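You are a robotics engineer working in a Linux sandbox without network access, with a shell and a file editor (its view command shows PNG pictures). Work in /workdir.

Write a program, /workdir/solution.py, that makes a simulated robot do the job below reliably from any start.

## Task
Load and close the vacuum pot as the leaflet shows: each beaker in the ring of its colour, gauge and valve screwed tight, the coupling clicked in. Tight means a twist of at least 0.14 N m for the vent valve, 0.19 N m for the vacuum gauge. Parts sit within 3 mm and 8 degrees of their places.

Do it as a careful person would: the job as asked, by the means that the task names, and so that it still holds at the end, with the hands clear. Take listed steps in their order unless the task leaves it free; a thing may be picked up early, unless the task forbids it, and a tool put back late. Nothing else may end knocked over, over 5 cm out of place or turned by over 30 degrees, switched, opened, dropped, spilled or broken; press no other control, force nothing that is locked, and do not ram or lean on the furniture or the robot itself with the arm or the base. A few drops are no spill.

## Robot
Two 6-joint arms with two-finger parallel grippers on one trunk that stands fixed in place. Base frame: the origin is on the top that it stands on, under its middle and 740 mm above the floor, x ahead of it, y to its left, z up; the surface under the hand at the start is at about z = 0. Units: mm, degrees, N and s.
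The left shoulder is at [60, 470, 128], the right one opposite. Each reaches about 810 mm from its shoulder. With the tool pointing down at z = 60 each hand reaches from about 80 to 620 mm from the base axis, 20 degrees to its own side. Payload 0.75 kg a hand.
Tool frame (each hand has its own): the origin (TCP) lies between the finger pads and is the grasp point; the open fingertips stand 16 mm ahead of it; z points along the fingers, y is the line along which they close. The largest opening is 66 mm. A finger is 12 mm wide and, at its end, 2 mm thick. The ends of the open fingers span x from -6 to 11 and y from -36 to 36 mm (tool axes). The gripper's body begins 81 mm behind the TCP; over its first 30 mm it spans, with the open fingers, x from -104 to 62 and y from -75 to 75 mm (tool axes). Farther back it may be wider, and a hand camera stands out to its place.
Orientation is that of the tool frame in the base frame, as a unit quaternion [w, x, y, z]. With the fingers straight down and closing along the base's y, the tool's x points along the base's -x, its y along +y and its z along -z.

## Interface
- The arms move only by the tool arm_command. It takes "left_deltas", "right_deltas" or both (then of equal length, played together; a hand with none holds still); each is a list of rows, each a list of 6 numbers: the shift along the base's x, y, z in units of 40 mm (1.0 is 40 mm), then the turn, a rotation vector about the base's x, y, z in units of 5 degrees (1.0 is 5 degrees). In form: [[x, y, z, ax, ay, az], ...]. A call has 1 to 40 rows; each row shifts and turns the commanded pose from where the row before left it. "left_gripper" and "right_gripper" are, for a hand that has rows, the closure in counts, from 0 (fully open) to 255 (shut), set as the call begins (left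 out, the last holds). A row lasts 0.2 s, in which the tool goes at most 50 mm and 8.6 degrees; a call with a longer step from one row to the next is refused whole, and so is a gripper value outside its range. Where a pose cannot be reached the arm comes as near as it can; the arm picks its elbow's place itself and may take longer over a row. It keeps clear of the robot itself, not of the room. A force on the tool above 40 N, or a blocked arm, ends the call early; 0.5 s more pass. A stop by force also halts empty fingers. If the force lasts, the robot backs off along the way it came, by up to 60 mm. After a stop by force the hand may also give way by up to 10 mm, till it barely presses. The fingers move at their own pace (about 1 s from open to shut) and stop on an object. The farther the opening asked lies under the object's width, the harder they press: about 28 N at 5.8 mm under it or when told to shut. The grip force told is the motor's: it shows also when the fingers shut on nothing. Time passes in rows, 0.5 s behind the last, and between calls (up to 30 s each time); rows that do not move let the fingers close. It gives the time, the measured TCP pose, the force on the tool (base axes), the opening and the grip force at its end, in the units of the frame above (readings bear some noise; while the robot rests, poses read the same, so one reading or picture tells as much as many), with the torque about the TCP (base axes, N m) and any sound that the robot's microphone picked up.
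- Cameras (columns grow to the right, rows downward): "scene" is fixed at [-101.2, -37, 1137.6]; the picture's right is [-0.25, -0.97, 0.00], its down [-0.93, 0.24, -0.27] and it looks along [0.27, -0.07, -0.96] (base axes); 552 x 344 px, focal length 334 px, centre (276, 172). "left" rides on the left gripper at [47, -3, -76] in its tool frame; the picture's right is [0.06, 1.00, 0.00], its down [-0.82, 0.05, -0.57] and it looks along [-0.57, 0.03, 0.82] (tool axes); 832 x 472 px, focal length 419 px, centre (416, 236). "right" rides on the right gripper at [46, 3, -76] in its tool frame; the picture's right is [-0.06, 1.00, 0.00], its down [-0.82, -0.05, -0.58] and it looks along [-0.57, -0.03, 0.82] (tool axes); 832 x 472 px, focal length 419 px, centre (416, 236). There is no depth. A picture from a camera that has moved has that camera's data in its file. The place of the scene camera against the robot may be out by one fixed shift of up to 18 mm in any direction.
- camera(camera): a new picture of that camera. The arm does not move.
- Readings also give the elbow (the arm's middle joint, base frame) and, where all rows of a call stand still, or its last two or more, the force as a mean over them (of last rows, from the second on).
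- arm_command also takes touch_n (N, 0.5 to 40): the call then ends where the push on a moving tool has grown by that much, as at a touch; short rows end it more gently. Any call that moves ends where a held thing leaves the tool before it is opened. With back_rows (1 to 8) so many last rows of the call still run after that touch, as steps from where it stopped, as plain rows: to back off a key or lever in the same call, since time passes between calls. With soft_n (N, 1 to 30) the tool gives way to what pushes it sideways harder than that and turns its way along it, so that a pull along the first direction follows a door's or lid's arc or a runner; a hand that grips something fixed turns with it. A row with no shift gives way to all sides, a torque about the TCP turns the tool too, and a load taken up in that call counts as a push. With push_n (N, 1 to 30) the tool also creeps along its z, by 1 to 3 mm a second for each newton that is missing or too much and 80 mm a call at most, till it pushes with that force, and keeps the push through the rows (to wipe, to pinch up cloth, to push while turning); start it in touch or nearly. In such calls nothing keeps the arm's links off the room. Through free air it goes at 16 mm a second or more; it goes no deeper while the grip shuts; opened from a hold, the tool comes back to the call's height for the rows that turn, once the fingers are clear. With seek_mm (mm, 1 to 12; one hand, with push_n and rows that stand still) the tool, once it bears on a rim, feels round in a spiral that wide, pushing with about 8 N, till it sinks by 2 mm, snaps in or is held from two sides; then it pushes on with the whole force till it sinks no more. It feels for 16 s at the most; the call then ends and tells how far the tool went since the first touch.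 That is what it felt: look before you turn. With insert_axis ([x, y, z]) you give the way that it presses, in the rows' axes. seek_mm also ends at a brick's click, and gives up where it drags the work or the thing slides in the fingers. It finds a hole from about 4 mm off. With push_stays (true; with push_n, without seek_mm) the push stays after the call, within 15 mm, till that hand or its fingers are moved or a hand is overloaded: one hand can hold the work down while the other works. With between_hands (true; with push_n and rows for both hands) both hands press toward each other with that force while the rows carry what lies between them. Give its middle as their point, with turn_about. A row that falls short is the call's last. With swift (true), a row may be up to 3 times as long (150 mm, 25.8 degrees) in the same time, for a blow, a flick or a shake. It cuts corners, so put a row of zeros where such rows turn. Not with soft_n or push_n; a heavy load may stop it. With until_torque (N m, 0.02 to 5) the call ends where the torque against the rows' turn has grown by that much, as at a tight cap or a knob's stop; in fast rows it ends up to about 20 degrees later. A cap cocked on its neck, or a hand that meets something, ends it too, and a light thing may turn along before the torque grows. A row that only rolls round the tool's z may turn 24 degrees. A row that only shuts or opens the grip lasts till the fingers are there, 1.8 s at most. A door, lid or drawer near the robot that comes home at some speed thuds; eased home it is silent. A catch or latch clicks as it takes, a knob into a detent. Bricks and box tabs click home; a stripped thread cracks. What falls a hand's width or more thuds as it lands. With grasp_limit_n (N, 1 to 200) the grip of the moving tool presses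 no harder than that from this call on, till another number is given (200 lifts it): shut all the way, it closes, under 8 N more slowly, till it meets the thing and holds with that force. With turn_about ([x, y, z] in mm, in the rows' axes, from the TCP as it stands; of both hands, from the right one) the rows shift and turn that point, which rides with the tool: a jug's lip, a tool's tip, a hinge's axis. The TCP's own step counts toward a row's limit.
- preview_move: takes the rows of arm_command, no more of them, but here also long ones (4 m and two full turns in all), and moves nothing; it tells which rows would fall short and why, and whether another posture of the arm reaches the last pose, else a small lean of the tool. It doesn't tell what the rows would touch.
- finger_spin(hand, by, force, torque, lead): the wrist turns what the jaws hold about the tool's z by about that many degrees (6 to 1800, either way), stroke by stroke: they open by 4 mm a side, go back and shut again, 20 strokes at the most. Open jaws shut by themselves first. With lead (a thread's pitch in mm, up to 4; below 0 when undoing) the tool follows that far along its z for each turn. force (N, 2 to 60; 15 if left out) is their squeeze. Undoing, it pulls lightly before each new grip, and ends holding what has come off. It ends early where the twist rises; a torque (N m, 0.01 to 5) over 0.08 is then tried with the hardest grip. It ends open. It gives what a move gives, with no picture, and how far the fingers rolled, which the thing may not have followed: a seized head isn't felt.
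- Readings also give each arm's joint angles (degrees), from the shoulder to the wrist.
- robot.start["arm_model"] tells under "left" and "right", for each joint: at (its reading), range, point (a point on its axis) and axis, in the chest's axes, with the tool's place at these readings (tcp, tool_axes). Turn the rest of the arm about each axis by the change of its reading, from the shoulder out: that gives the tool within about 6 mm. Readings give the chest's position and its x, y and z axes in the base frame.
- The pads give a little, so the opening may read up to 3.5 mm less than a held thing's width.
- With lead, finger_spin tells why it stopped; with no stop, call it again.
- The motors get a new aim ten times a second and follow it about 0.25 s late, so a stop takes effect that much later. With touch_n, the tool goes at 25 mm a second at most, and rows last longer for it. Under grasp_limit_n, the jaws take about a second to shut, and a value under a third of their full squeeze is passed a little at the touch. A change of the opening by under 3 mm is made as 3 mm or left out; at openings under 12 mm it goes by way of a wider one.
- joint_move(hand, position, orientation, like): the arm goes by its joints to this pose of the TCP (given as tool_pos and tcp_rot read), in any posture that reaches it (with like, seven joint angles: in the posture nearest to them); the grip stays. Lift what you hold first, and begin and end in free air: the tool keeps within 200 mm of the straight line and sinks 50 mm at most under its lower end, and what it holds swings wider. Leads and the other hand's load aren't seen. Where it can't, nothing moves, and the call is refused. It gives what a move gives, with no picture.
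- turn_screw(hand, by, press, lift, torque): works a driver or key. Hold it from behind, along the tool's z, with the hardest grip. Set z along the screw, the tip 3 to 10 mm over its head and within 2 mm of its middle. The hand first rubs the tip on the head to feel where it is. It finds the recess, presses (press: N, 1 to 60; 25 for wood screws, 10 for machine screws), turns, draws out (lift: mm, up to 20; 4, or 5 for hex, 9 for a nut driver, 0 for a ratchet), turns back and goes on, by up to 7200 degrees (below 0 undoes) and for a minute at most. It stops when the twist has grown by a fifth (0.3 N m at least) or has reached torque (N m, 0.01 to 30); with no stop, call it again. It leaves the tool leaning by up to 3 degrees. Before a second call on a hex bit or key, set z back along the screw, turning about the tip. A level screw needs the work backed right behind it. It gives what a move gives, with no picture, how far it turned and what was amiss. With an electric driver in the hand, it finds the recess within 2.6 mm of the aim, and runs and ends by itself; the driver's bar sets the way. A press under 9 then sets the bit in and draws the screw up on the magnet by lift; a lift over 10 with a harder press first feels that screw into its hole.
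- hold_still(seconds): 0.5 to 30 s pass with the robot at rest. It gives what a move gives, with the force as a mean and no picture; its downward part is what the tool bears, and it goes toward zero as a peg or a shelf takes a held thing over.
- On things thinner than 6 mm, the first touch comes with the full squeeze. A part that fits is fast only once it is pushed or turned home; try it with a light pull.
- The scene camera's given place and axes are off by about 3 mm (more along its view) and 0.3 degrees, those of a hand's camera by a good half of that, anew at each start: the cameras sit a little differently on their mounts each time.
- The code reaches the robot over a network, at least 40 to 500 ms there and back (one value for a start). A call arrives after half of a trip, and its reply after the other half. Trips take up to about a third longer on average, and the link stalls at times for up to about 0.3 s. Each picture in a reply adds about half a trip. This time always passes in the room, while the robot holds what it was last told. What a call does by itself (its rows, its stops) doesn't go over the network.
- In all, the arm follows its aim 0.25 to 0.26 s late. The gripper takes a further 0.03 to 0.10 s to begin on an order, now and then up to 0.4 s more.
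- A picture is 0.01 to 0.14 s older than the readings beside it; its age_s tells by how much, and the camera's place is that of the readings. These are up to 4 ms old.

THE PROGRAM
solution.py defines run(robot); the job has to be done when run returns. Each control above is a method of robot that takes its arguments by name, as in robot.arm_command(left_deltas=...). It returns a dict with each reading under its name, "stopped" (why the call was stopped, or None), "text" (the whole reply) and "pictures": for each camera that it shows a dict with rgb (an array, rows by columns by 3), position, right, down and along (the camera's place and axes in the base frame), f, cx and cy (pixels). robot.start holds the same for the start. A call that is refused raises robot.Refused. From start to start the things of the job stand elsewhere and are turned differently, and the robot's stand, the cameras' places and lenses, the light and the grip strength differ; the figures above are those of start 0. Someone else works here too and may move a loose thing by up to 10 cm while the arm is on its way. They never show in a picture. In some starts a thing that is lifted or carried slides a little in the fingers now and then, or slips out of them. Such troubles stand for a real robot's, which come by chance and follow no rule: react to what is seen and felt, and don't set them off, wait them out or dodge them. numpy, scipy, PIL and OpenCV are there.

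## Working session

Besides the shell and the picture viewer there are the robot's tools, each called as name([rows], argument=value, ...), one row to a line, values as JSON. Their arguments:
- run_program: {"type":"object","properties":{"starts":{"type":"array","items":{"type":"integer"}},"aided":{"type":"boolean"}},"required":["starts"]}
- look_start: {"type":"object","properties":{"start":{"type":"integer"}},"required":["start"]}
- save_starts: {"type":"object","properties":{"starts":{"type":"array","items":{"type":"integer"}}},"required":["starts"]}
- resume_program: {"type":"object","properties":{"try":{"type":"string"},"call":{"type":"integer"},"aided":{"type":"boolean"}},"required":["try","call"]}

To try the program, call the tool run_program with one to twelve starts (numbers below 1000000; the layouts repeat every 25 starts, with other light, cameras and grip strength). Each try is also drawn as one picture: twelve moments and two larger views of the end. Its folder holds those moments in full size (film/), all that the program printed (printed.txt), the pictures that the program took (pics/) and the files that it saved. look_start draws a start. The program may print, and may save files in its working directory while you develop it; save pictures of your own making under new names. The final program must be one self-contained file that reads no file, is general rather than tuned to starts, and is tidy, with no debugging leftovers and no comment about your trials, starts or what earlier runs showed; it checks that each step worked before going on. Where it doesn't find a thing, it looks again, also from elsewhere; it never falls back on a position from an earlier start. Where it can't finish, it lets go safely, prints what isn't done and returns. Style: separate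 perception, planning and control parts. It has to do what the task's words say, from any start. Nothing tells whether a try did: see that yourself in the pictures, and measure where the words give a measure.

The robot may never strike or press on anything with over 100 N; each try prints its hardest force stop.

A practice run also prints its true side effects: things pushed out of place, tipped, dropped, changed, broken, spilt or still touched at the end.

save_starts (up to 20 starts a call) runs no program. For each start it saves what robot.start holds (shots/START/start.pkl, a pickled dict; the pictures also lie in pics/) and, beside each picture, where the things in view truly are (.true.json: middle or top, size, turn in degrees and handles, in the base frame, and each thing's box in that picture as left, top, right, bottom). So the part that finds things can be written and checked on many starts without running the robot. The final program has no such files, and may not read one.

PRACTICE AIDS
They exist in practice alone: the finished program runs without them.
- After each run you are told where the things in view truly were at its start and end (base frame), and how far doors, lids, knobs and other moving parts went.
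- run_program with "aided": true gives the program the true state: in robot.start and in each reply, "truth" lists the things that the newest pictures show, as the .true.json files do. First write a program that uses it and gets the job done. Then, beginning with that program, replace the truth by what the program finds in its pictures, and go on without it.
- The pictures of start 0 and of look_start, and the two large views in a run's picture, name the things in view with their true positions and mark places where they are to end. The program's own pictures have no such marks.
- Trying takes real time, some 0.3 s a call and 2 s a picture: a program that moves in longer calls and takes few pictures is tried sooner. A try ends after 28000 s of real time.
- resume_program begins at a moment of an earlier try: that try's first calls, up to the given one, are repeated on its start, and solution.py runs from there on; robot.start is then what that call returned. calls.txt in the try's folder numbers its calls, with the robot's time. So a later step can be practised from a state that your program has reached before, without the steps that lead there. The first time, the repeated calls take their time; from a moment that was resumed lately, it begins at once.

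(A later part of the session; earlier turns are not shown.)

```bash
cd /workdir; ls; ls src dev runs; wc -l src/*; cat src/10_geometry.py
```

```text
dev
pics
runs
shots
solution.py
src
start0
dev:
an1.py
an10.py
an11.py
an12.py
an13.py
an14.py
an15.py
an16.py
an2.py
an3.py
an4.py
an5.py
an6.py
an7.py
an8.py
an9.py
ba.py
base.py
ctl.py
dims.pkl
e1.py
e10.py
e11.py
e12.py
e13.py
e14.py
e15.py
e16.py
e17.py
e18.py
e19.py
e2.py
e20.py
e21.py
e3.py
e4.py
e5.py
e6.py
e7.py
e8.py
e9.py
kin.py
lg.py
mask_left.npy
mask_right.npy
mos.py
off.py
plot.py
poses12.pkl
pp.sh
tools.py
vis.py

runs:
002_start1
004_start0
005_start12
006_start12
007_start12
008_start12
009_start12
010_start12
011_start12
012_start12
013_start12
014_start12
015_start12
016_start12
017_start12
018_start12
019_start12
020_start12
021_start12
022_start12
023_start12
024_start12
025_start12
026_start12
027_start12
028_start12
029_start12
030_start0
031_start101
031_start102
031_start103
031_start104
031_start105
031_start106
031_start107
031_start108
031_start109
031_start110
031_start111
031_start112
032_start101
033_start101
033_start102

src:
10_geometry.py
20_perception.py
25_scene.py
30_control.py
  192 src/10_geometry.py
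  211 src/20_perception.py
  330 src/25_scene.py
  186 src/30_control.py
  919 total
"""Load and close the vacuum pot.

The program has four parts:

* geometry:   rigid motions and the kinematics of the two arms,
* perception: models of the things, fitted to the hand cameras' pictures together
              with the errors of the arms, so that the robot calibrates itself as it looks,
* control:    moving a soft, sticking arm to where it is meant to be,
* planning:   the leaflet's steps, each one checked and if need be done again.

Units are mm, degrees, N and s. Poses are 4 x 4 matrices in the base frame.
"""
import itertools

import cv2
import numpy as np
from scipy.spatial.transform import Rotation


class Setback(Exception):
    """A step did not go as planned."""


# --------------------------------------------------------------------------------------
# Geometry
# --------------------------------------------------------------------------------------

SIDES = ("left", "right")
MIRROR = {"left": -1.0, "right": 1.0}
UPPER_ARM = np.array([59.5, 0.0, 300.0])
FOREARM = 300.0
WRIST_TO_TCP = 199.8
TOOL_DOWN = np.diag([-1.0, 1.0, -1.0])


def turn(vector):
    """Rotation matrix of a rotation vector in degrees."""
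    return cv2.Rodrigues(np.radians(np.asarray(vector, float)))[0]


def turn_vector(rotation):
    """Rotation vector, in degrees, of a rotation matrix."""
    return np.degrees(Rotation.from_matrix(rotation).as_rotvec())


def about_y(angle):
    return turn([0, angle, 0])


def about_z(angle):
    return turn([0, 0, angle])


def pose(position, rotation=None):
    result = np.eye(4)
    result[:3, 3] = position
    if rotation is not None:
        result[:3, :3] = rotation
    return result


def inverse(motion):
    return pose(-motion[:3, :3].T @ motion[:3, 3], motion[:3, :3].T)


def apply(motion, points):
    return np.asarray(points, float) @ motion[:3, :3].T + motion[:3, 3]


def shifted(motion, shift):
    return pose(motion[:3, 3] + shift, motion[:3, :3])


def at_height(motion, z):
    return shifted(motion, [0, 0, z - motion[2, 3]])


def wrap(angle):
    return (angle + 180.0) % 360.0 - 180.0


def bearing(vector):
    return float(np.degrees(np.arctan2(vector[1], vector[0])))


def direction(angle):
    return about_z(angle)[:, 0]


def yaw_of(motion):
    return bearing(motion[:3, 0])


def tilt_of(motion):
    return float(np.degrees(np.arccos(np.clip(abs(motion[2, 2]), 0, 1))))


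def tool_pose(position, heading, pitch=0.0):
    """Fingers down, the camera looking towards `heading`; `pitch` lifts the fingers that way."""
    return pose(position, about_z(heading) @ about_y(-pitch) @ TOOL_DOWN)


def heading_of(tool):
    return bearing(np.cross(tool[:3, 1], [0, 0, 1]))


def shoulder(side):
    return np.array([60.0, -470.0 * MIRROR[side], 128.0])


def azimuth(side, position):
    """Bearing of a place from the arm's shoulder."""
    return bearing(np.asarray(position)[:2] - shoulder(side)[:2])


def forward(side, joints):
    """Nominal TCP pose, and a point on each joint's axis with the axis itself."""
    sign = MIRROR[side]
    point, frame = shoulder(side), np.eye(3)
    links = (np.zeros(3), UPPER_ARM, [0, 0, FOREARM], np.zeros(3), np.zeros(3), [0, 0, WRIST_TO_TCP])
    points, axes = [], []
    for angle, rolls, link in zip(joints, (1, 0, 0, 1, 0, 1), links):
        axis = np.array([0.0, 0.0, sign] if rolls else [0.0, 1.0, 0.0])
        points.append(point)
        axes.append(frame @ axis)
        frame = frame @ turn(axis * angle)
        point = point + frame @ link
    return pose(point, frame), np.array(points), np.array(axes)


def jacobian(side, joints, point):
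    """Shift of `point` (mm) and turn of the tool (degrees) for one degree of each joint."""
    _, points, axes = forward(side, joints)
    return np.vstack([np.radians(np.cross(axes, point - points)).T, axes.T])


def solve_joints(side, tool):
    """Joint angles (elbow up) of a nominal TCP pose."""
    sign = MIRROR[side]
    wrist = tool[:3, 3] - WRIST_TO_TCP * tool[:3, 2] - shoulder(side)
    reach, upper = np.hypot(wrist[0], wrist[1]), np.linalg.norm(UPPER_ARM)
    crank = np.degrees(np.arctan2(UPPER_ARM[0], UPPER_ARM[2]))
    cosine = (wrist @ wrist - upper ** 2 - FOREARM ** 2) / (2 * upper * FOREARM)
    bend = np.arccos(np.clip(cosine, -1, 1))
    lean = np.arctan2(reach, wrist[2]) - np.arctan2(FOREARM * np.sin(bend), upper + FOREARM * np.cos(bend))
    waist, lift, elbow = bearing(wrist), np.degrees(lean) - crank, np.degrees(bend) + crank
    rest = (about_z(waist) @ about_y(lift + elbow)).T @ tool[:3, :3]
    return np.array([sign * waist, lift, elbow, sign * bearing(rest[:2, 2]),
                     np.degrees(np.arccos(np.clip(rest[2, 2], -1, 1))),
                     sign * bearing([-rest[2, 0], rest[2, 1]])])


def within_range(joints):
    """Whether the joints keep a margin from their stops and from the stretched arm."""
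    return bool(np.all(joints > [-170, -100, 22, -120, 8, -173]) and np.all(joints < [170, 67, 172, 120, 123, 173]))


def pose_error(actual, wanted, point=(0, 0, 0)):
    """Shift of a point of the tool, and turn, that lead from `actual` to `wanted`."""
    return np.r_[apply(wanted, point) - apply(actual, point), turn_vector(wanted[:3, :3] @ actual[:3, :3].T)]


class Calibration:
    """How an arm and its camera differ from their readings.

    The 17 errors are: joint offsets (6), shift (3) and tilt (2) of the arm's foot,
    shift (3) and turn (3) of the camera on its mount.
    """

    SPREAD = np.r_[0.8, 0.8, 0.8, 3.0, 3.0, 3.0, 5.0, 5.0, 3.0, 0.25, 0.25, [1.2] * 3, [0.15] * 3]

    def __init__(self, side, mount):
        self.side = side
        self.mount = mount
        self.errors = np.zeros(len(self.SPREAD))

    def _foot(self):
        centre = shoulder(self.side) * [1, 1, 0]
        tilt = turn([self.errors[9], self.errors[10], 0])
        return pose(centre - tilt @ centre + self.errors[6:9], tilt)

    def tool(self, joints):
        return self._foot() @ forward(self.side, joints + self.errors[:6])[0]

    def joints(self, tool):
        return solve_joints(self.side, inverse(self._foot()) @ tool) - self.errors[:6]

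    def camera_in_tool(self):
        return pose(self.mount[:3, 3] + self.errors[11:14], turn(self.errors[14:17]) @ self.mount[:3, :3])

    def camera(self, joints):
        return self.tool(joints) @ self.camera_in_tool()
```

```bash
cd /workdir; cat src/20_perception.py
```

```text
# --------------------------------------------------------------------------------------
# Perception: pictures
# --------------------------------------------------------------------------------------

# Log ratios red/green and blue/green, log brightness against the picture's bright parts; then their spreads.
COLOURS = {
    "red": ((1.3, 0.1, -0.9), (0.8, 0.3, 1.2)),
    "orange": ((0.8, -0.55, -0.6), (0.3, 0.3, 1.0)),
    "blue": ((-0.6, 0.55, -0.8), (0.4, 0.3, 1.0)),
    "teal": ((-0.33, 0.0, -0.9), (0.18, 0.18, 0.7)),
    "brass": ((0.25, -0.9, -0.5), (0.2, 0.6, 1.0)),
    "white": ((0.0, 0.0, 0.15), (0.2, 0.2, 0.3)),
    "black": ((0.0, 0.0, -2.0), (0.4, 0.4, 0.8)),
}

# A finger as its own camera sees it: x, y beyond half the opening, and z in the tool frame.
FINGER = np.array([[-26, 6, -57], [-1.5, 0, 16], [8.5, 0, 16], [20, 21, -35.5], [28, 23, -47], [28, 70, -47],
                   [-26, 110, -57]], float)


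def camera_pose(shot):
    """The camera's pose as the readings give it."""
    left, _, right = np.linalg.svd(np.array([shot["right"], shot["down"], shot["along"]]).T)
    return pose(shot["position"], left @ right)


def sample(image, pixels):
    """An image's values at a two-dimensional array of places."""
    return cv2.remap(image, pixels.astype(np.float32), None, cv2.INTER_LINEAR)


class Picture:
    """A hand camera's picture, with the maps that models are matched against."""

    def __init__(self, shot, calibration, opening):
        self.calibration = calibration
        self.joints = solve_joints(calibration.side, camera_pose(shot) @ inverse(calibration.mount))
        self.focal = float(shot["f"])
        self.centre = np.array([shot["cx"], shot["cy"]], np.float32) - 0.5
        self.rgb = np.asarray(shot["rgb"], np.float32)
        smooth = cv2.GaussianBlur(np.sqrt(self.rgb + 8), (0, 0), 0.7)
        self.slope_x = cv2.Sobel(smooth, cv2.CV_32F, 1, 0, scale=1 / 8)
        self.slope_y = cv2.Sobel(smooth, cv2.CV_32F, 0, 1, scale=1 / 8)
        self.clear = self._clear_of_fingers(opening)
        strength = np.sqrt((self.slope_x ** 2 + self.slope_y ** 2).sum(axis=2))
        self.grain = max(0.02, float(np.median(strength[self.clear > 0])))
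        self._maps = {}

    @property
    def camera(self):
        return self.calibration.camera(self.joints)

    def _clear_of_fingers(self, opening):
        clear = np.ones(self.rgb.shape[:2], np.uint8)
        for sign in (1, -1):
            outline = apply(inverse(self.calibration.mount), (FINGER + [0, opening / 2, 0]) * [1, sign, 1])
            cv2.fillPoly(clear, [np.round(self.project(outline)).astype(np.int32)], 0)
        clear = cv2.erode(clear, cv2.getStructuringElement(cv2.MORPH_ELLIPSE, (17, 17)))
        return np.pad(clear[3:-3, 3:-3], 3).astype(np.float32)

    def project(self, points):
        """Pixels of points in the camera's frame."""
        return self.centre + self.focal * points[..., :2] / np.maximum(points[..., 2:], 1e-3)

    def normals(self, points, tangents):
        """Unit normals, in the picture, of edges in the camera's frame."""
        along = tangents[..., :2] * points[..., 2:] - points[..., :2] * tangents[..., 2:]
        along = along / (np.hypot(along[..., :1], along[..., 1:]) + 1e-9)
        return np.concatenate([along[..., 1:], -along[..., :1]], axis=-1)

    def shows(self, points):
        return sample(self.clear, self.project(points)[None])[0] > 0.99

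    def map(self, kind, blur):
        """How much each pixel has of a colour or, for "edges", of an edge with its doubled angle."""
        if (kind, blur) not in self._maps:
            if kind == "edges":
                xx, yy = (self.slope_x ** 2).sum(axis=2), (self.slope_y ** 2).sum(axis=2)
                field = np.dstack([xx - yy, 2 * (self.slope_x * self.slope_y).sum(axis=2)])
                field *= (self.clear / (xx + yy + (4 * self.grain) ** 2))[..., None]
            else:
                middle, spread = np.array(COLOURS[kind], np.float32)
                field = self.clear * np.exp(-0.5 * (((self.tones() - middle) / spread) ** 4).sum(axis=2))
            self._maps[kind, blur] = cv2.GaussianBlur(field, (0, 0), blur)
        return self._maps[kind, blur]

    def tones(self):
        if "tones" not in self._maps:
            red, green, blue = cv2.split(np.log(cv2.GaussianBlur(self.rgb, (0, 0), 0.8) + 6))
            bright = (red + green + blue) / 3
            self._maps["tones"] = np.dstack([red - green, blue - green,
                                             bright - np.percentile(bright[self.clear > 0], 75)])
        return self._maps["tones"]

    def edges_near(self, pixels, normals, window):
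        """For each model point, the offset along its normal of the likeliest edge, and a weight."""
        steps = np.arange(-window - 0.5, window + 0.75, 0.5)
        places = pixels[:, None] + steps[:, None] * normals[:, None]
        slope_x, slope_y = sample(self.slope_x, places), sample(self.slope_y, places)
        normal_x, normal_y = normals[:, 0, None, None], normals[:, 1, None, None]
        across = np.linalg.norm(slope_x * normal_x + slope_y * normal_y, axis=2)
        along = np.linalg.norm(slope_x * normal_y - slope_y * normal_x, axis=2)
        before, middle, after = across[:, :-2], across[:, 1:-1], across[:, 2:]
        peaks = (middle >= before) & (middle > after) & (middle > 1.7 * along[:, 1:-1]) & (middle > 2 * self.grain)
        peaks = peaks * middle / (middle + 4 * self.grain) * (sample(self.clear, places[:, 1:-1]) > 0.99)
        best = np.arange(len(pixels)), np.argmax(peaks * np.exp(-1.5 * (steps[1:-1] / window) ** 2), axis=1)
        bend = np.minimum(before[best] - 2 * middle[best] + after[best], -1e-6)
        return steps[1:-1][best[1]] + np.clip(0.25 * (before[best] - after[best]) / bend, -0.5, 0.5), peaks[best]


# --------------------------------------------------------------------------------------
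# Perception: what the things look like
# --------------------------------------------------------------------------------------

def circle(radius, z, x=0.0, y=0.0):
    """Points and tangents of a level circle."""
    angles = np.linspace(0, 2 * np.pi, int(np.clip(3 * radius, 24, 150)), endpoint=False)
    outward = np.c_[np.cos(angles), np.sin(angles), 0 * angles]
    return [x, y, z] + radius * outward, np.cross([0, 0, 1], outward)


def line(start, end):
    start, span = np.array(start, float), np.subtract(end, start)
    count = int(np.clip(np.linalg.norm(span) / 2, 6, 40))
    return start + np.linspace(0.1, 0.9, count)[:, None] * span, np.tile(span / np.linalg.norm(span), (count, 1))


def lines(*corners):
    return [line(start, end) for start, end in zip(corners, corners[1:])]


class Shape:
    """A thing's edges, colours and bulk in its own frame, whose origin is the middle of its foot.

    patches: (colour, points); walls: cones (foot radius, foot z, top radius, top z) round the z axis, which
    show as outlines; solids: tubes (x, y, inner radius, outer radius, foot z, top z), which hide what is behind.
    """

    def __init__(self, edges, patches=(), walls=(), solids=(), keyed=False):
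        self.edges, self.patches, self.walls, self.solids, self.keyed = edges, patches, walls, solids, keyed
        points = np.vstack([points for points, _ in edges])
        self.radius = float(np.hypot(points[:, 0], points[:, 1]).max())
        self.height = float(points[:, 2].max())
        self.size = len(points)

    def outline(self, eye):
        """Points, tangents and edge numbers of all that may show as an edge from `eye`."""
        edges = list(self.edges)
        for foot_radius, foot_z, top_radius, top_z in self.walls:
            level = foot_radius + (top_radius - foot_radius) * (eye[2] - foot_z) / (top_z - foot_z)
            spread = np.degrees(np.arccos(np.clip(level / max(np.hypot(eye[0], eye[1]), 1e-6), -1, 1)))
            for sign in (1, -1):
                outward = direction(bearing(eye) + sign * spread)
                edges.append(line(foot_radius * outward + [0, 0, foot_z], top_radius * outward + [0, 0, top_z]))
        numbers = np.concatenate([np.full(len(points), number) for number, (points, _) in enumerate(edges)])
        return np.vstack([points for points, _ in edges]), np.vstack([tangents for _, tangents in edges]), numbers

    def hides(self, points, eye):
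        """Which of the points lie behind this shape's bulk."""
        hidden = np.zeros(len(points), bool)
        rays = eye - points
        rise = np.where(np.abs(rays[:, 2]) < 1e-6, 1e-6, rays[:, 2])
        for x, y, inner, outer, foot, top in self.solids:
            enter, leave = np.clip(np.sort([(foot + 0.3 - points[:, 2]) / rise, (top - 0.3 - points[:, 2]) / rise], 0), 0, 1)
            start, run = points[:, :2] - [x, y], rays[:, :2]
            nearest = np.clip(-(start * run).sum(axis=1) / ((run ** 2).sum(axis=1) + 1e-9), enter, leave)
            first, closest, last = (np.linalg.norm(start + part[:, None] * run, axis=1) for part in (enter, nearest, leave))
            hidden |= (leave > enter) & (closest < outer - 0.2) & (np.maximum(first, last) > inner + 0.2)
        return hidden


BOARD_TOP = 8.0
SEATS = [("red", (30.4, 30.4)), ("white", (-30.4, 30.4)), ("grey", (30.4, -30.4)), ("red", (-30.4, -30.4))]
PORT_SPACING = 60.0

POT = Shape(
    [circle(78.7, 74), circle(80.3, 74), circle(92.5, 69), circle(78.0, 8.6),
     *lines((78, -3.9, 45.6), (69.1, -3.9, 45.6), (69.1, 3.9, 45.6), (78, 3.9, 45.6)),
     line((69.1, -3.9, 10), (69.1, -3.9, 45)), line((69.1, 3.9, 45), (69.1, 3.9, 10))],
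    patches=[("black", np.array([[73, y, z] for y in (-2, 2) for z in (45, 38, 30, 22)], float))],
    solids=[(0, 0, 78.7, 80.3, 0, 74), (0, 0, 80, 92.5, 66, 69), (73.3, 0, 0, 4, 8, 45.6)], keyed=True)
CARRIER = Shape(
    [circle(75.2, 4), circle(7, 58), *(circle(radius, 16, *seat) for _, seat in SEATS for radius in (17.7, 21.5)),
     *lines((75, -5.4, 4), (67.1, -5.4, 4), (67.1, 5.4, 4), (75, 5.4, 4))],
    patches=[("teal", circle(70, 4)[0][::5]),
             *((colour, circle(19.6, 16, *seat)[0][::4]) for colour, seat in SEATS if colour != "grey")],
    walls=[(7, 4, 7, 58)],
    solids=[(0, 0, 0, 7, 4, 58), *((*seat, 17.7, 21.5, 4, 16) for _, seat in SEATS)], keyed=True)
BEAKER_EDGES = [circle(19.5, 52), circle(17.5, 52), circle(17.4, 40.4)]
BEAKER_SOLIDS = [(0, 0, 0, 17, 0, 40.4)]
PLAIN_BEAKER = Shape(BEAKER_EDGES, solids=BEAKER_SOLIDS)
RED_BEAKER = Shape(BEAKER_EDGES, [("red", circle(12, 40.4)[0])], solids=BEAKER_SOLIDS)
RING = Shape([circle(radius, z) for radius in (92, 82) for z in (12, 0)], [("orange", circle(87, 12)[0][::2])],
             solids=[(0, 0, 82, 92, 0, 12)])
LID = Shape(
    [circle(93, 24), circle(93, 14), *lines((11, -74, 44), (11, 74, 44), (-11, 74, 44), (-11, -74, 44), (11, -74, 44)),
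     *(circle(radius, 44, 0, y) for y in (PORT_SPACING, -PORT_SPACING) for radius in (9.7, 5.5)),
     circle(9.7, 44), circle(7.5, 44)],
    patches=[("red", circle(7.6, 44, 0, PORT_SPACING)[0][::2]), ("blue", circle(7.6, 44, 0, -PORT_SPACING)[0][::2])],
    solids=[(0, y, 0, 11, 24, 44) for y in range(-63, 64, 9)], keyed=True)
GAUGE = Shape([circle(23, 41.4), circle(20.1, 42.5)],
              [("white", circle(12, 42.5)[0]), ("black", circle(21.7, 41.4)[0][::2])],
              walls=[(23, 21, 23, 41.4)], solids=[(0, 0, 0, 23, 20, 41.4)])
VALVE = Shape([circle(12.5, 42), circle(12.5, 24), circle(3.8, 42.5)],
              [("red", circle(8.5, 42)[0]), ("brass", circle(1.5, 42.5)[0][::4])],
              walls=[(12.5, 24, 12.5, 42)], solids=[(0, 0, 0, 12.5, 24, 42)])
COUPLING = Shape([circle(4, 52), circle(9, 33.7)],
                 [("blue", circle(7, 33.7)[0]), ("brass", circle(2, 52)[0][::3])],
                 walls=[(4, 34, 4, 52), (9, 15, 9, 33.7)], solids=[(0, 0, 0, 4, 33, 52), (0, 0, 0, 9, 14, 33.7)])
```

```bash
cd /workdir; cat src/25_scene.py
```

```text
# --------------------------------------------------------------------------------------
# Perception: where the things are
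# --------------------------------------------------------------------------------------

def motions(offsets):
    """Poses of shifts and rotation vectors, six numbers each."""
    offsets = np.asarray(offsets, float)
    result = np.tile(np.eye(4), offsets.shape[:-1] + (1, 1))
    result[..., :3, :3] = Rotation.from_rotvec(np.radians(offsets[..., 3:])).as_matrix()
    result[..., :3, 3] = offsets[..., :3]
    return result


def offset_between(first, second):
    return pose_error(np.eye(4), inverse(first) @ second)


def variances(sideways, height, tilt, yaw):
    return np.diag(np.square([sideways, sideways, height, tilt, tilt, yaw], dtype=float))


SEARCH_REACH = 190.0
STANDING = variances(2, 0.1, 0.05, 2)
MISLAID = variances(30, 0.1, 0.05, 30)


def grid(*axes):
    return np.array(np.meshgrid(*axes, indexing="ij"), float).reshape(len(axes), -1).T


def steps_within(reach, step):
    count = int(np.ceil(reach / step))
    return np.arange(-count, count + 1) * step


def upright(place, z):
    return pose([place[0, 3], place[1, 3], z], about_z(yaw_of(place)))


class Thing:
    """A part of the job. Its `place` is in the base frame or, while an arm holds it, in that tool's frame."""

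    def __init__(self, name, shape, foot_z):
        self.name, self.shape, self.foot_z = name, shape, foot_z
        self.place = pose([0, 0, foot_z])
        self.holder = None
        self.known = False

    @property
    def pose(self):
        return self.holder.tool @ self.place if self.holder else self.place

    @property
    def position(self):
        return self.pose[:3, 3]

    def seen_from(self, picture):
        """Its pose in a picture's camera frame."""
        if self.holder and self.holder.calibration is picture.calibration:
            return inverse(picture.calibration.camera_in_tool()) @ self.place
        return inverse(picture.camera) @ self.pose

    def pixel_size(self, picture):
        """How many mm a pixel spans at its top."""
        return np.linalg.norm(apply(self.seen_from(picture), [0, 0, self.shape.height])) / picture.focal


class Sighting:
    """A shape fitted to the edges of one picture.

    `seen` is its pose in the camera's frame; an offset d from there has the log likelihood
    pull.d - d.information.d / 2. `support` is the share of its edges in view that the picture bears out.
    """

    def __init__(self, picture, outline, start, prior, window):
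        self.picture, self.seen = picture, start
        self.information, self.pull = np.zeros((6, 6)), np.zeros(6)
        self.support = self.count = 0
        points, tangents, numbers = outline
        stiffness = np.linalg.inv(prior)
        for width in np.r_[np.geomspace(window, 2.0, 2 + int(window / 2)), 2.0]:
            shown = picture.shows(apply(self.seen, points))
            if shown.sum() < 12:
                self.support = 0
                return
            self._refine(points[shown], tangents[shown], numbers[shown], width, start, stiffness)

    def _refine(self, points, tangents, numbers, window, start, stiffness):
        """One robust step. Each edge has an offset of its own, for errors of the model and for blur."""
        picture, rotation = self.picture, self.seen[:3, :3]
        placed = apply(self.seen, points)
        normals = picture.normals(placed, tangents @ rotation.T)
        misfit, quality = picture.edges_near(picture.project(placed), normals, window)
        scale = picture.focal / placed[:, 2:]
        outward = scale * np.c_[normals, -(normals * placed[:, :2]).sum(axis=1) / placed[:, 2]] @ rotation
        own = numbers[:, None] == np.unique(numbers)
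        slopes = np.c_[outward, np.radians(np.cross(points, outward)), own]
        restraint = np.diag(np.r_[np.zeros(6), 1 / (0.25 ** 2 + (0.12 * (scale.T @ own)[0] / own.sum(axis=0)) ** 2)])
        prior = np.pad(stiffness, (0, own.shape[1]))
        drift = np.pad(offset_between(start, self.seen), (0, own.shape[1]))
        noise, step = window / 4, np.zeros(slopes.shape[1])
        for _ in range(4):
            weights = quality / (noise ** 2 + (misfit - slopes @ step) ** 2)
            normal = slopes.T @ (weights[:, None] * slopes) + restraint
            step = np.linalg.solve(normal + prior, slopes.T @ (weights * misfit) - prior @ drift)
        self.seen = self.seen @ motions(step[:6])
        self.information = normal[:6, :6] - normal[:6, 6:] @ np.linalg.solve(normal[6:, 6:], normal[6:, :6])
        self.pull = stiffness @ (drift + step)[:6]
        self.count = len(points)
        self.support = float(np.mean((quality > 0) & (np.abs(misfit - slopes @ step) < 0.8)))
        self.detail = numbers, misfit - slopes[:, :6] @ step[:6], quality, scale[:, 0], picture.project(placed), normals


class Scene:
    """A Kalman filter over the errors of both arms and the places of all things."""

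    GATE = 30.0
    NOISE = variances(0.15, 0.25, 0.15, 0.15)

    def __init__(self, calibrations, things):
        self.calibrations, self.things = list(calibrations), list(things)
        sizes = [len(Calibration.SPREAD)] * len(self.calibrations) + [6] * len(self.things)
        self.slots = {member: slice(end - size, end)
                      for member, size, end in zip(self.calibrations + self.things, sizes, np.cumsum(sizes))}
        self.covariance = np.zeros((sum(sizes), sum(sizes)))
        self.dice = np.random.default_rng(0)
        for calibration in self.calibrations:
            self.forget(calibration, np.diag(Calibration.SPREAD ** 2))

    def forget(self, member, covariance):
        """Keep the estimate of an arm's errors or of a thing's place, but start its uncertainty afresh."""
        slot = self.slots[member]
        self.covariance[slot, :] = self.covariance[:, slot] = 0
        self.covariance[slot, slot] = covariance

    def loosen(self, thing, covariance):
        self.covariance[self.slots[thing], self.slots[thing]] += covariance

    def put(self, thing, place, covariance, holder=None):
        thing.place, thing.holder, thing.known = place, holder, True
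        self.forget(thing, covariance)

    def slopes(self, thing, picture):
        """How the thing's pose in a picture depends on the state."""
        seen = thing.seen_from(picture)
        slopes = np.zeros((6, len(self.covariance)))
        slopes[:, self.slots[thing]] = np.eye(6)
        for calibration in {picture.calibration, thing.holder.calibration if thing.holder else picture.calibration}:
            for index, errors in enumerate(np.eye(len(Calibration.SPREAD)) * 1e-3):
                calibration.errors += errors
                slopes[:, self.slots[calibration].start + index] = offset_between(seen, thing.seen_from(picture)) / 1e-3
                calibration.errors -= errors
        return slopes

    def uncertainty(self, thing, picture):
        slopes = self.slopes(thing, picture)
        return slopes @ self.covariance @ slopes.T + self.NOISE

    def fuse(self, thing, sighting, roughness=1.0):
        """Take a sighting in, unless it is too surprising; returns how surprising it is."""
        slopes = self.slopes(thing, sighting.picture)
        shared = self.covariance @ slopes.T
        expected = slopes @ shared + self.NOISE * roughness ** 2
        information = sighting.information
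        predicted = offset_between(sighting.seen, thing.seen_from(sighting.picture))
        gain = np.linalg.inv(np.eye(6) + information @ expected)
        force = gain @ (sighting.pull - information @ predicted)
        final = predicted + expected @ force
        surprise = final @ information @ final - 2 * sighting.pull @ final + force @ expected @ force
        if surprise < self.GATE:
            change = shared @ force
            self.covariance -= shared @ gain @ information @ shared.T
            self.covariance = (self.covariance + self.covariance.T) / 2
            for calibration in self.calibrations:
                calibration.errors += change[self.slots[calibration]]
            for other in self.things:
                other.place = other.place @ motions(change[self.slots[other]])
        return surprise

    def hidden(self, thing, seen, points, picture):
        """Which points of a thing, at the pose `seen`, lie behind itself or another thing."""
        hidden = thing.shape.hides(points, inverse(seen)[:3, 3])
        for other in self.things:
            if other.known and other is not thing:
                to_other = inverse(other.seen_from(picture))
                hidden |= other.shape.hides(apply(to_other @ seen, points), to_other[:3, 3])
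        return hidden

    def fit(self, thing, picture, seen, prior, window):
        points, tangents, numbers = thing.shape.outline(inverse(seen)[:3, 3])
        open_view = ~self.hidden(thing, seen, points, picture)
        if open_view.sum() < 12:
            open_view[:] = False
        return Sighting(picture, (points[open_view], tangents[open_view], numbers[open_view]), seen, prior, window)

    def match(self, thing, picture, poses, blur, most=120):
        """How well the picture's edges and colours go with the thing at each of many poses in the camera's frame."""
        shape, middle = thing.shape, poses[len(poses) // 2]
        points, tangents = (np.vstack(part) for part in zip(*shape.edges))
        kept = np.flatnonzero(~shape.hides(points, inverse(middle)[:3, 3]))
        kept = kept[::len(kept) // most + 1]
        rotations = poses[:, :3, :3].transpose(0, 2, 1).astype(np.float32)
        origins = poses[:, None, :3, 3].astype(np.float32)
        placed = points[kept].astype(np.float32) @ rotations + origins
        normals = picture.normals(placed, tangents[kept].astype(np.float32) @ rotations)
        field = sample(picture.map("edges", blur), picture.project(placed))
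        scores = np.mean(field[..., 0] * (normals[..., 0] ** 2 - normals[..., 1] ** 2)
                         + field[..., 1] * 2 * normals[..., 0] * normals[..., 1], axis=1)
        for colour, patch in shape.patches:
            pixels = picture.project(patch.astype(np.float32) @ rotations + origins)
            scores += 0.6 / len(shape.patches) * sample(picture.map(colour, blur), pixels).mean(axis=1)
        return scores

    def search(self, thing, pictures, reach, turning=0.0):
        """The offsets from its place, within `reach` and `turning`, at which the thing matches the pictures best."""
        views = [(picture, thing.seen_from(picture)) for picture in pictures]
        pixel = min(thing.pixel_size(picture) for picture in pictures)
        deviations = np.sqrt(np.diag(self.uncertainty(thing, pictures[0])))
        rise, tilt = deviations[2], deviations[3:5].max()
        rises = [0.0] if rise * thing.shape.radius < 500 * pixel ** 2 else [-1.3 * rise, 0.0, 1.3 * rise]

        def scores(offsets, step):
            blur, poses = float(np.ceil(1.1 * step / pixel)) / 2, motions(offsets)
            return sum(self.match(thing, picture, seen @ poses, blur) for picture, seen in views)

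        def refine(peak):
            if thing.shape.keyed:
                near = peak + grid(*[steps_within(step / 2, step / 2)] * 2, 0, 0, 0, steps_within(turning, step))
                peak = near[np.argmax(scores(near, step))]
            for scale in (1.0, 0.7, 0.45, 0.3):
                ray = inverse(views[0][1] @ motions(peak))[:3, 3]
                draws = scale * self.dice.normal(size=(200, 6)) * [step / 2, step / 2, rise, tilt, tilt, step * thing.shape.keyed]
                draws[:, :2] += draws[:, 2:3] * np.clip(ray[:2] / ray[2], -2, 2)
                near = peak + np.vstack([np.zeros(6), draws])
                rated = scores(near, max(scale * step, 2 * pixel))
                peak = near[np.argmax(rated)]
            return rated.max(), peak

        step = max(4 * pixel, reach / (50 if thing.shape.radius < 50 else 32))
        offsets = grid(steps_within(reach, step), steps_within(reach, step), rises, 0, 0, 0)
        offsets = offsets[self.is_vacant(thing, apply(thing.pose, offsets[:, :3]))]
        coarse, found = scores(offsets, step) if len(offsets) else np.zeros(1), []
        least = max(0.6 * coarse.max(), 0.02)
        while len(found) < 5 and coarse.max() > least:
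            peak = offsets[np.argmax(coarse)]
            coarse[np.hypot(*(offsets - peak)[:, :2].T) < 2.5 * step] = -np.inf
            found.append(refine(peak))
        found.sort(key=lambda candidate: -candidate[0])
        self.last = [round(float(score / len(views)), 2) for score, _ in found[:3]]
        return [peak for score, peak in found if score >= 0.8 * found[0][0]]

    def is_vacant(self, thing, positions):
        """Whether no other thing of a like size is known to stand at each of the positions."""
        vacant = np.ones(len(positions), bool)
        for other in self.things:
            if other.known and other is not thing and max(other.shape.radius, thing.shape.radius) < 30:
                apart = positions - other.position
                vacant &= (np.hypot(apart[:, 0], apart[:, 1]) > other.shape.radius) | (np.abs(apart[:, 2]) > 30)
        return vacant

    def sight(self, thing, picture, reach=0.0, turning=0.0):
        """Fit the thing where it is expected, or within `reach` of there; None if it does not show."""
        seen, spread = thing.seen_from(picture), self.uncertainty(thing, picture)
        pixel = thing.pixel_size(picture)
        deviations = np.sqrt(np.diag(spread))
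        reach, turning = max(reach, 3 * deviations[:2].max()), max(turning, min(3 * deviations[5], 180))
        blur = np.hypot(0.5 * deviations[2], thing.shape.radius * np.radians(deviations[3:5].max())) / pixel
        offsets = self.search(thing, [picture], reach, turning) if reach > 3 * pixel else [np.zeros(6)]
        prior = spread + variances(3 * pixel, 0.1, 0.1, 1.5)
        windows = [3.5] if blur < 1.5 else [3.5, 7.0]
        fits = [self.fit(thing, picture, seen @ motions(offset), prior, window) for offset in offsets for window in windows]
        fits = [fit for fit in fits if fit.support > 0.45 and fit.count >= 0.2 * thing.shape.size]
        return max(fits, key=lambda fit: fit.support * fit.count ** 0.5, default=None)

    def observe(self, thing, picture, roughness=1.0):
        """Refine a known thing's place, and the arm's errors, by a picture; returns whether it showed there."""
        sighting = self.sight(thing, picture)
        return sighting is not None and self.fuse(thing, sighting, roughness) < self.GATE

    def calibrate(self, anchor, pictures):
        """A first estimate of an arm's errors from one large thing, which may be moved between two pictures."""
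        calibration, height = pictures[0].calibration, anchor.place[2, 3]
        sightings = []
        for picture in pictures:
            sighting = self.sight(anchor, picture, SEARCH_REACH, 40 if sightings else 180)
            if sighting and sighting.support > 0.6:
                sightings.append(sighting)
                anchor.place = upright(picture.camera @ sighting.seen, height)
        if len(sightings) < 4:
            return False

        def explain(moved_at):
            calibration.errors[:] = 0
            for roughness in (20, 6, 4):
                self.forget(calibration, np.diag(Calibration.SPREAD ** 2))
                cost = 8.0 if moved_at else 0.0
                for number, sighting in enumerate(sightings):
                    if number in (0, moved_at):
                        self.put(anchor, upright(sighting.picture.camera @ sighting.seen, height), MISLAID)
                    cost += min(self.fuse(anchor, sighting, roughness), self.GATE)
            return cost + np.sum((calibration.errors / Calibration.SPREAD) ** 2)

        self.costs = [explain(k) for k in range(len(sightings))]; self.sups=[s.support for s in sightings]
        explain(min(range(len(sightings)), key=explain))
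        return True

    def discover(self, thing, pictures, reach, turning=180.0):
        """Look for a standing thing within `reach` of its place, in several pictures at once."""
        origin, known = thing.place, thing.known
        self.loosen(thing, variances(1.5, 0, 0, 1.5))
        for offset in self.search(thing, pictures, reach, turning):
            thing.place = upright(origin @ motions(offset), origin[2, 3])
            if any(self.sight(thing, picture) for picture in pictures):
                self.put(thing, thing.place, STANDING)
                return True
        thing.place, thing.known = origin, known
        return False

    def reconcile(self, pictures, roughness):
        """Estimate everything afresh from pictures of standing things, starting from what is known so far."""
        things = [thing for thing in self.things if thing.known]
        sightings = [(thing, self.sight(thing, picture)) for picture in pictures for thing in things]
        sightings = sorted((pair for pair in sightings if pair[1]), key=lambda pair: -pair[1].support * pair[1].count)
        for calibration in self.calibrations:
            self.forget(calibration, np.diag(Calibration.SPREAD ** 2))
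        for thing in things:
            self.put(thing, upright(thing.place, thing.foot_z), MISLAID)
        self.log = [(thing, sighting, self.fuse(thing, sighting, roughness)) for thing, sighting in sightings]
```

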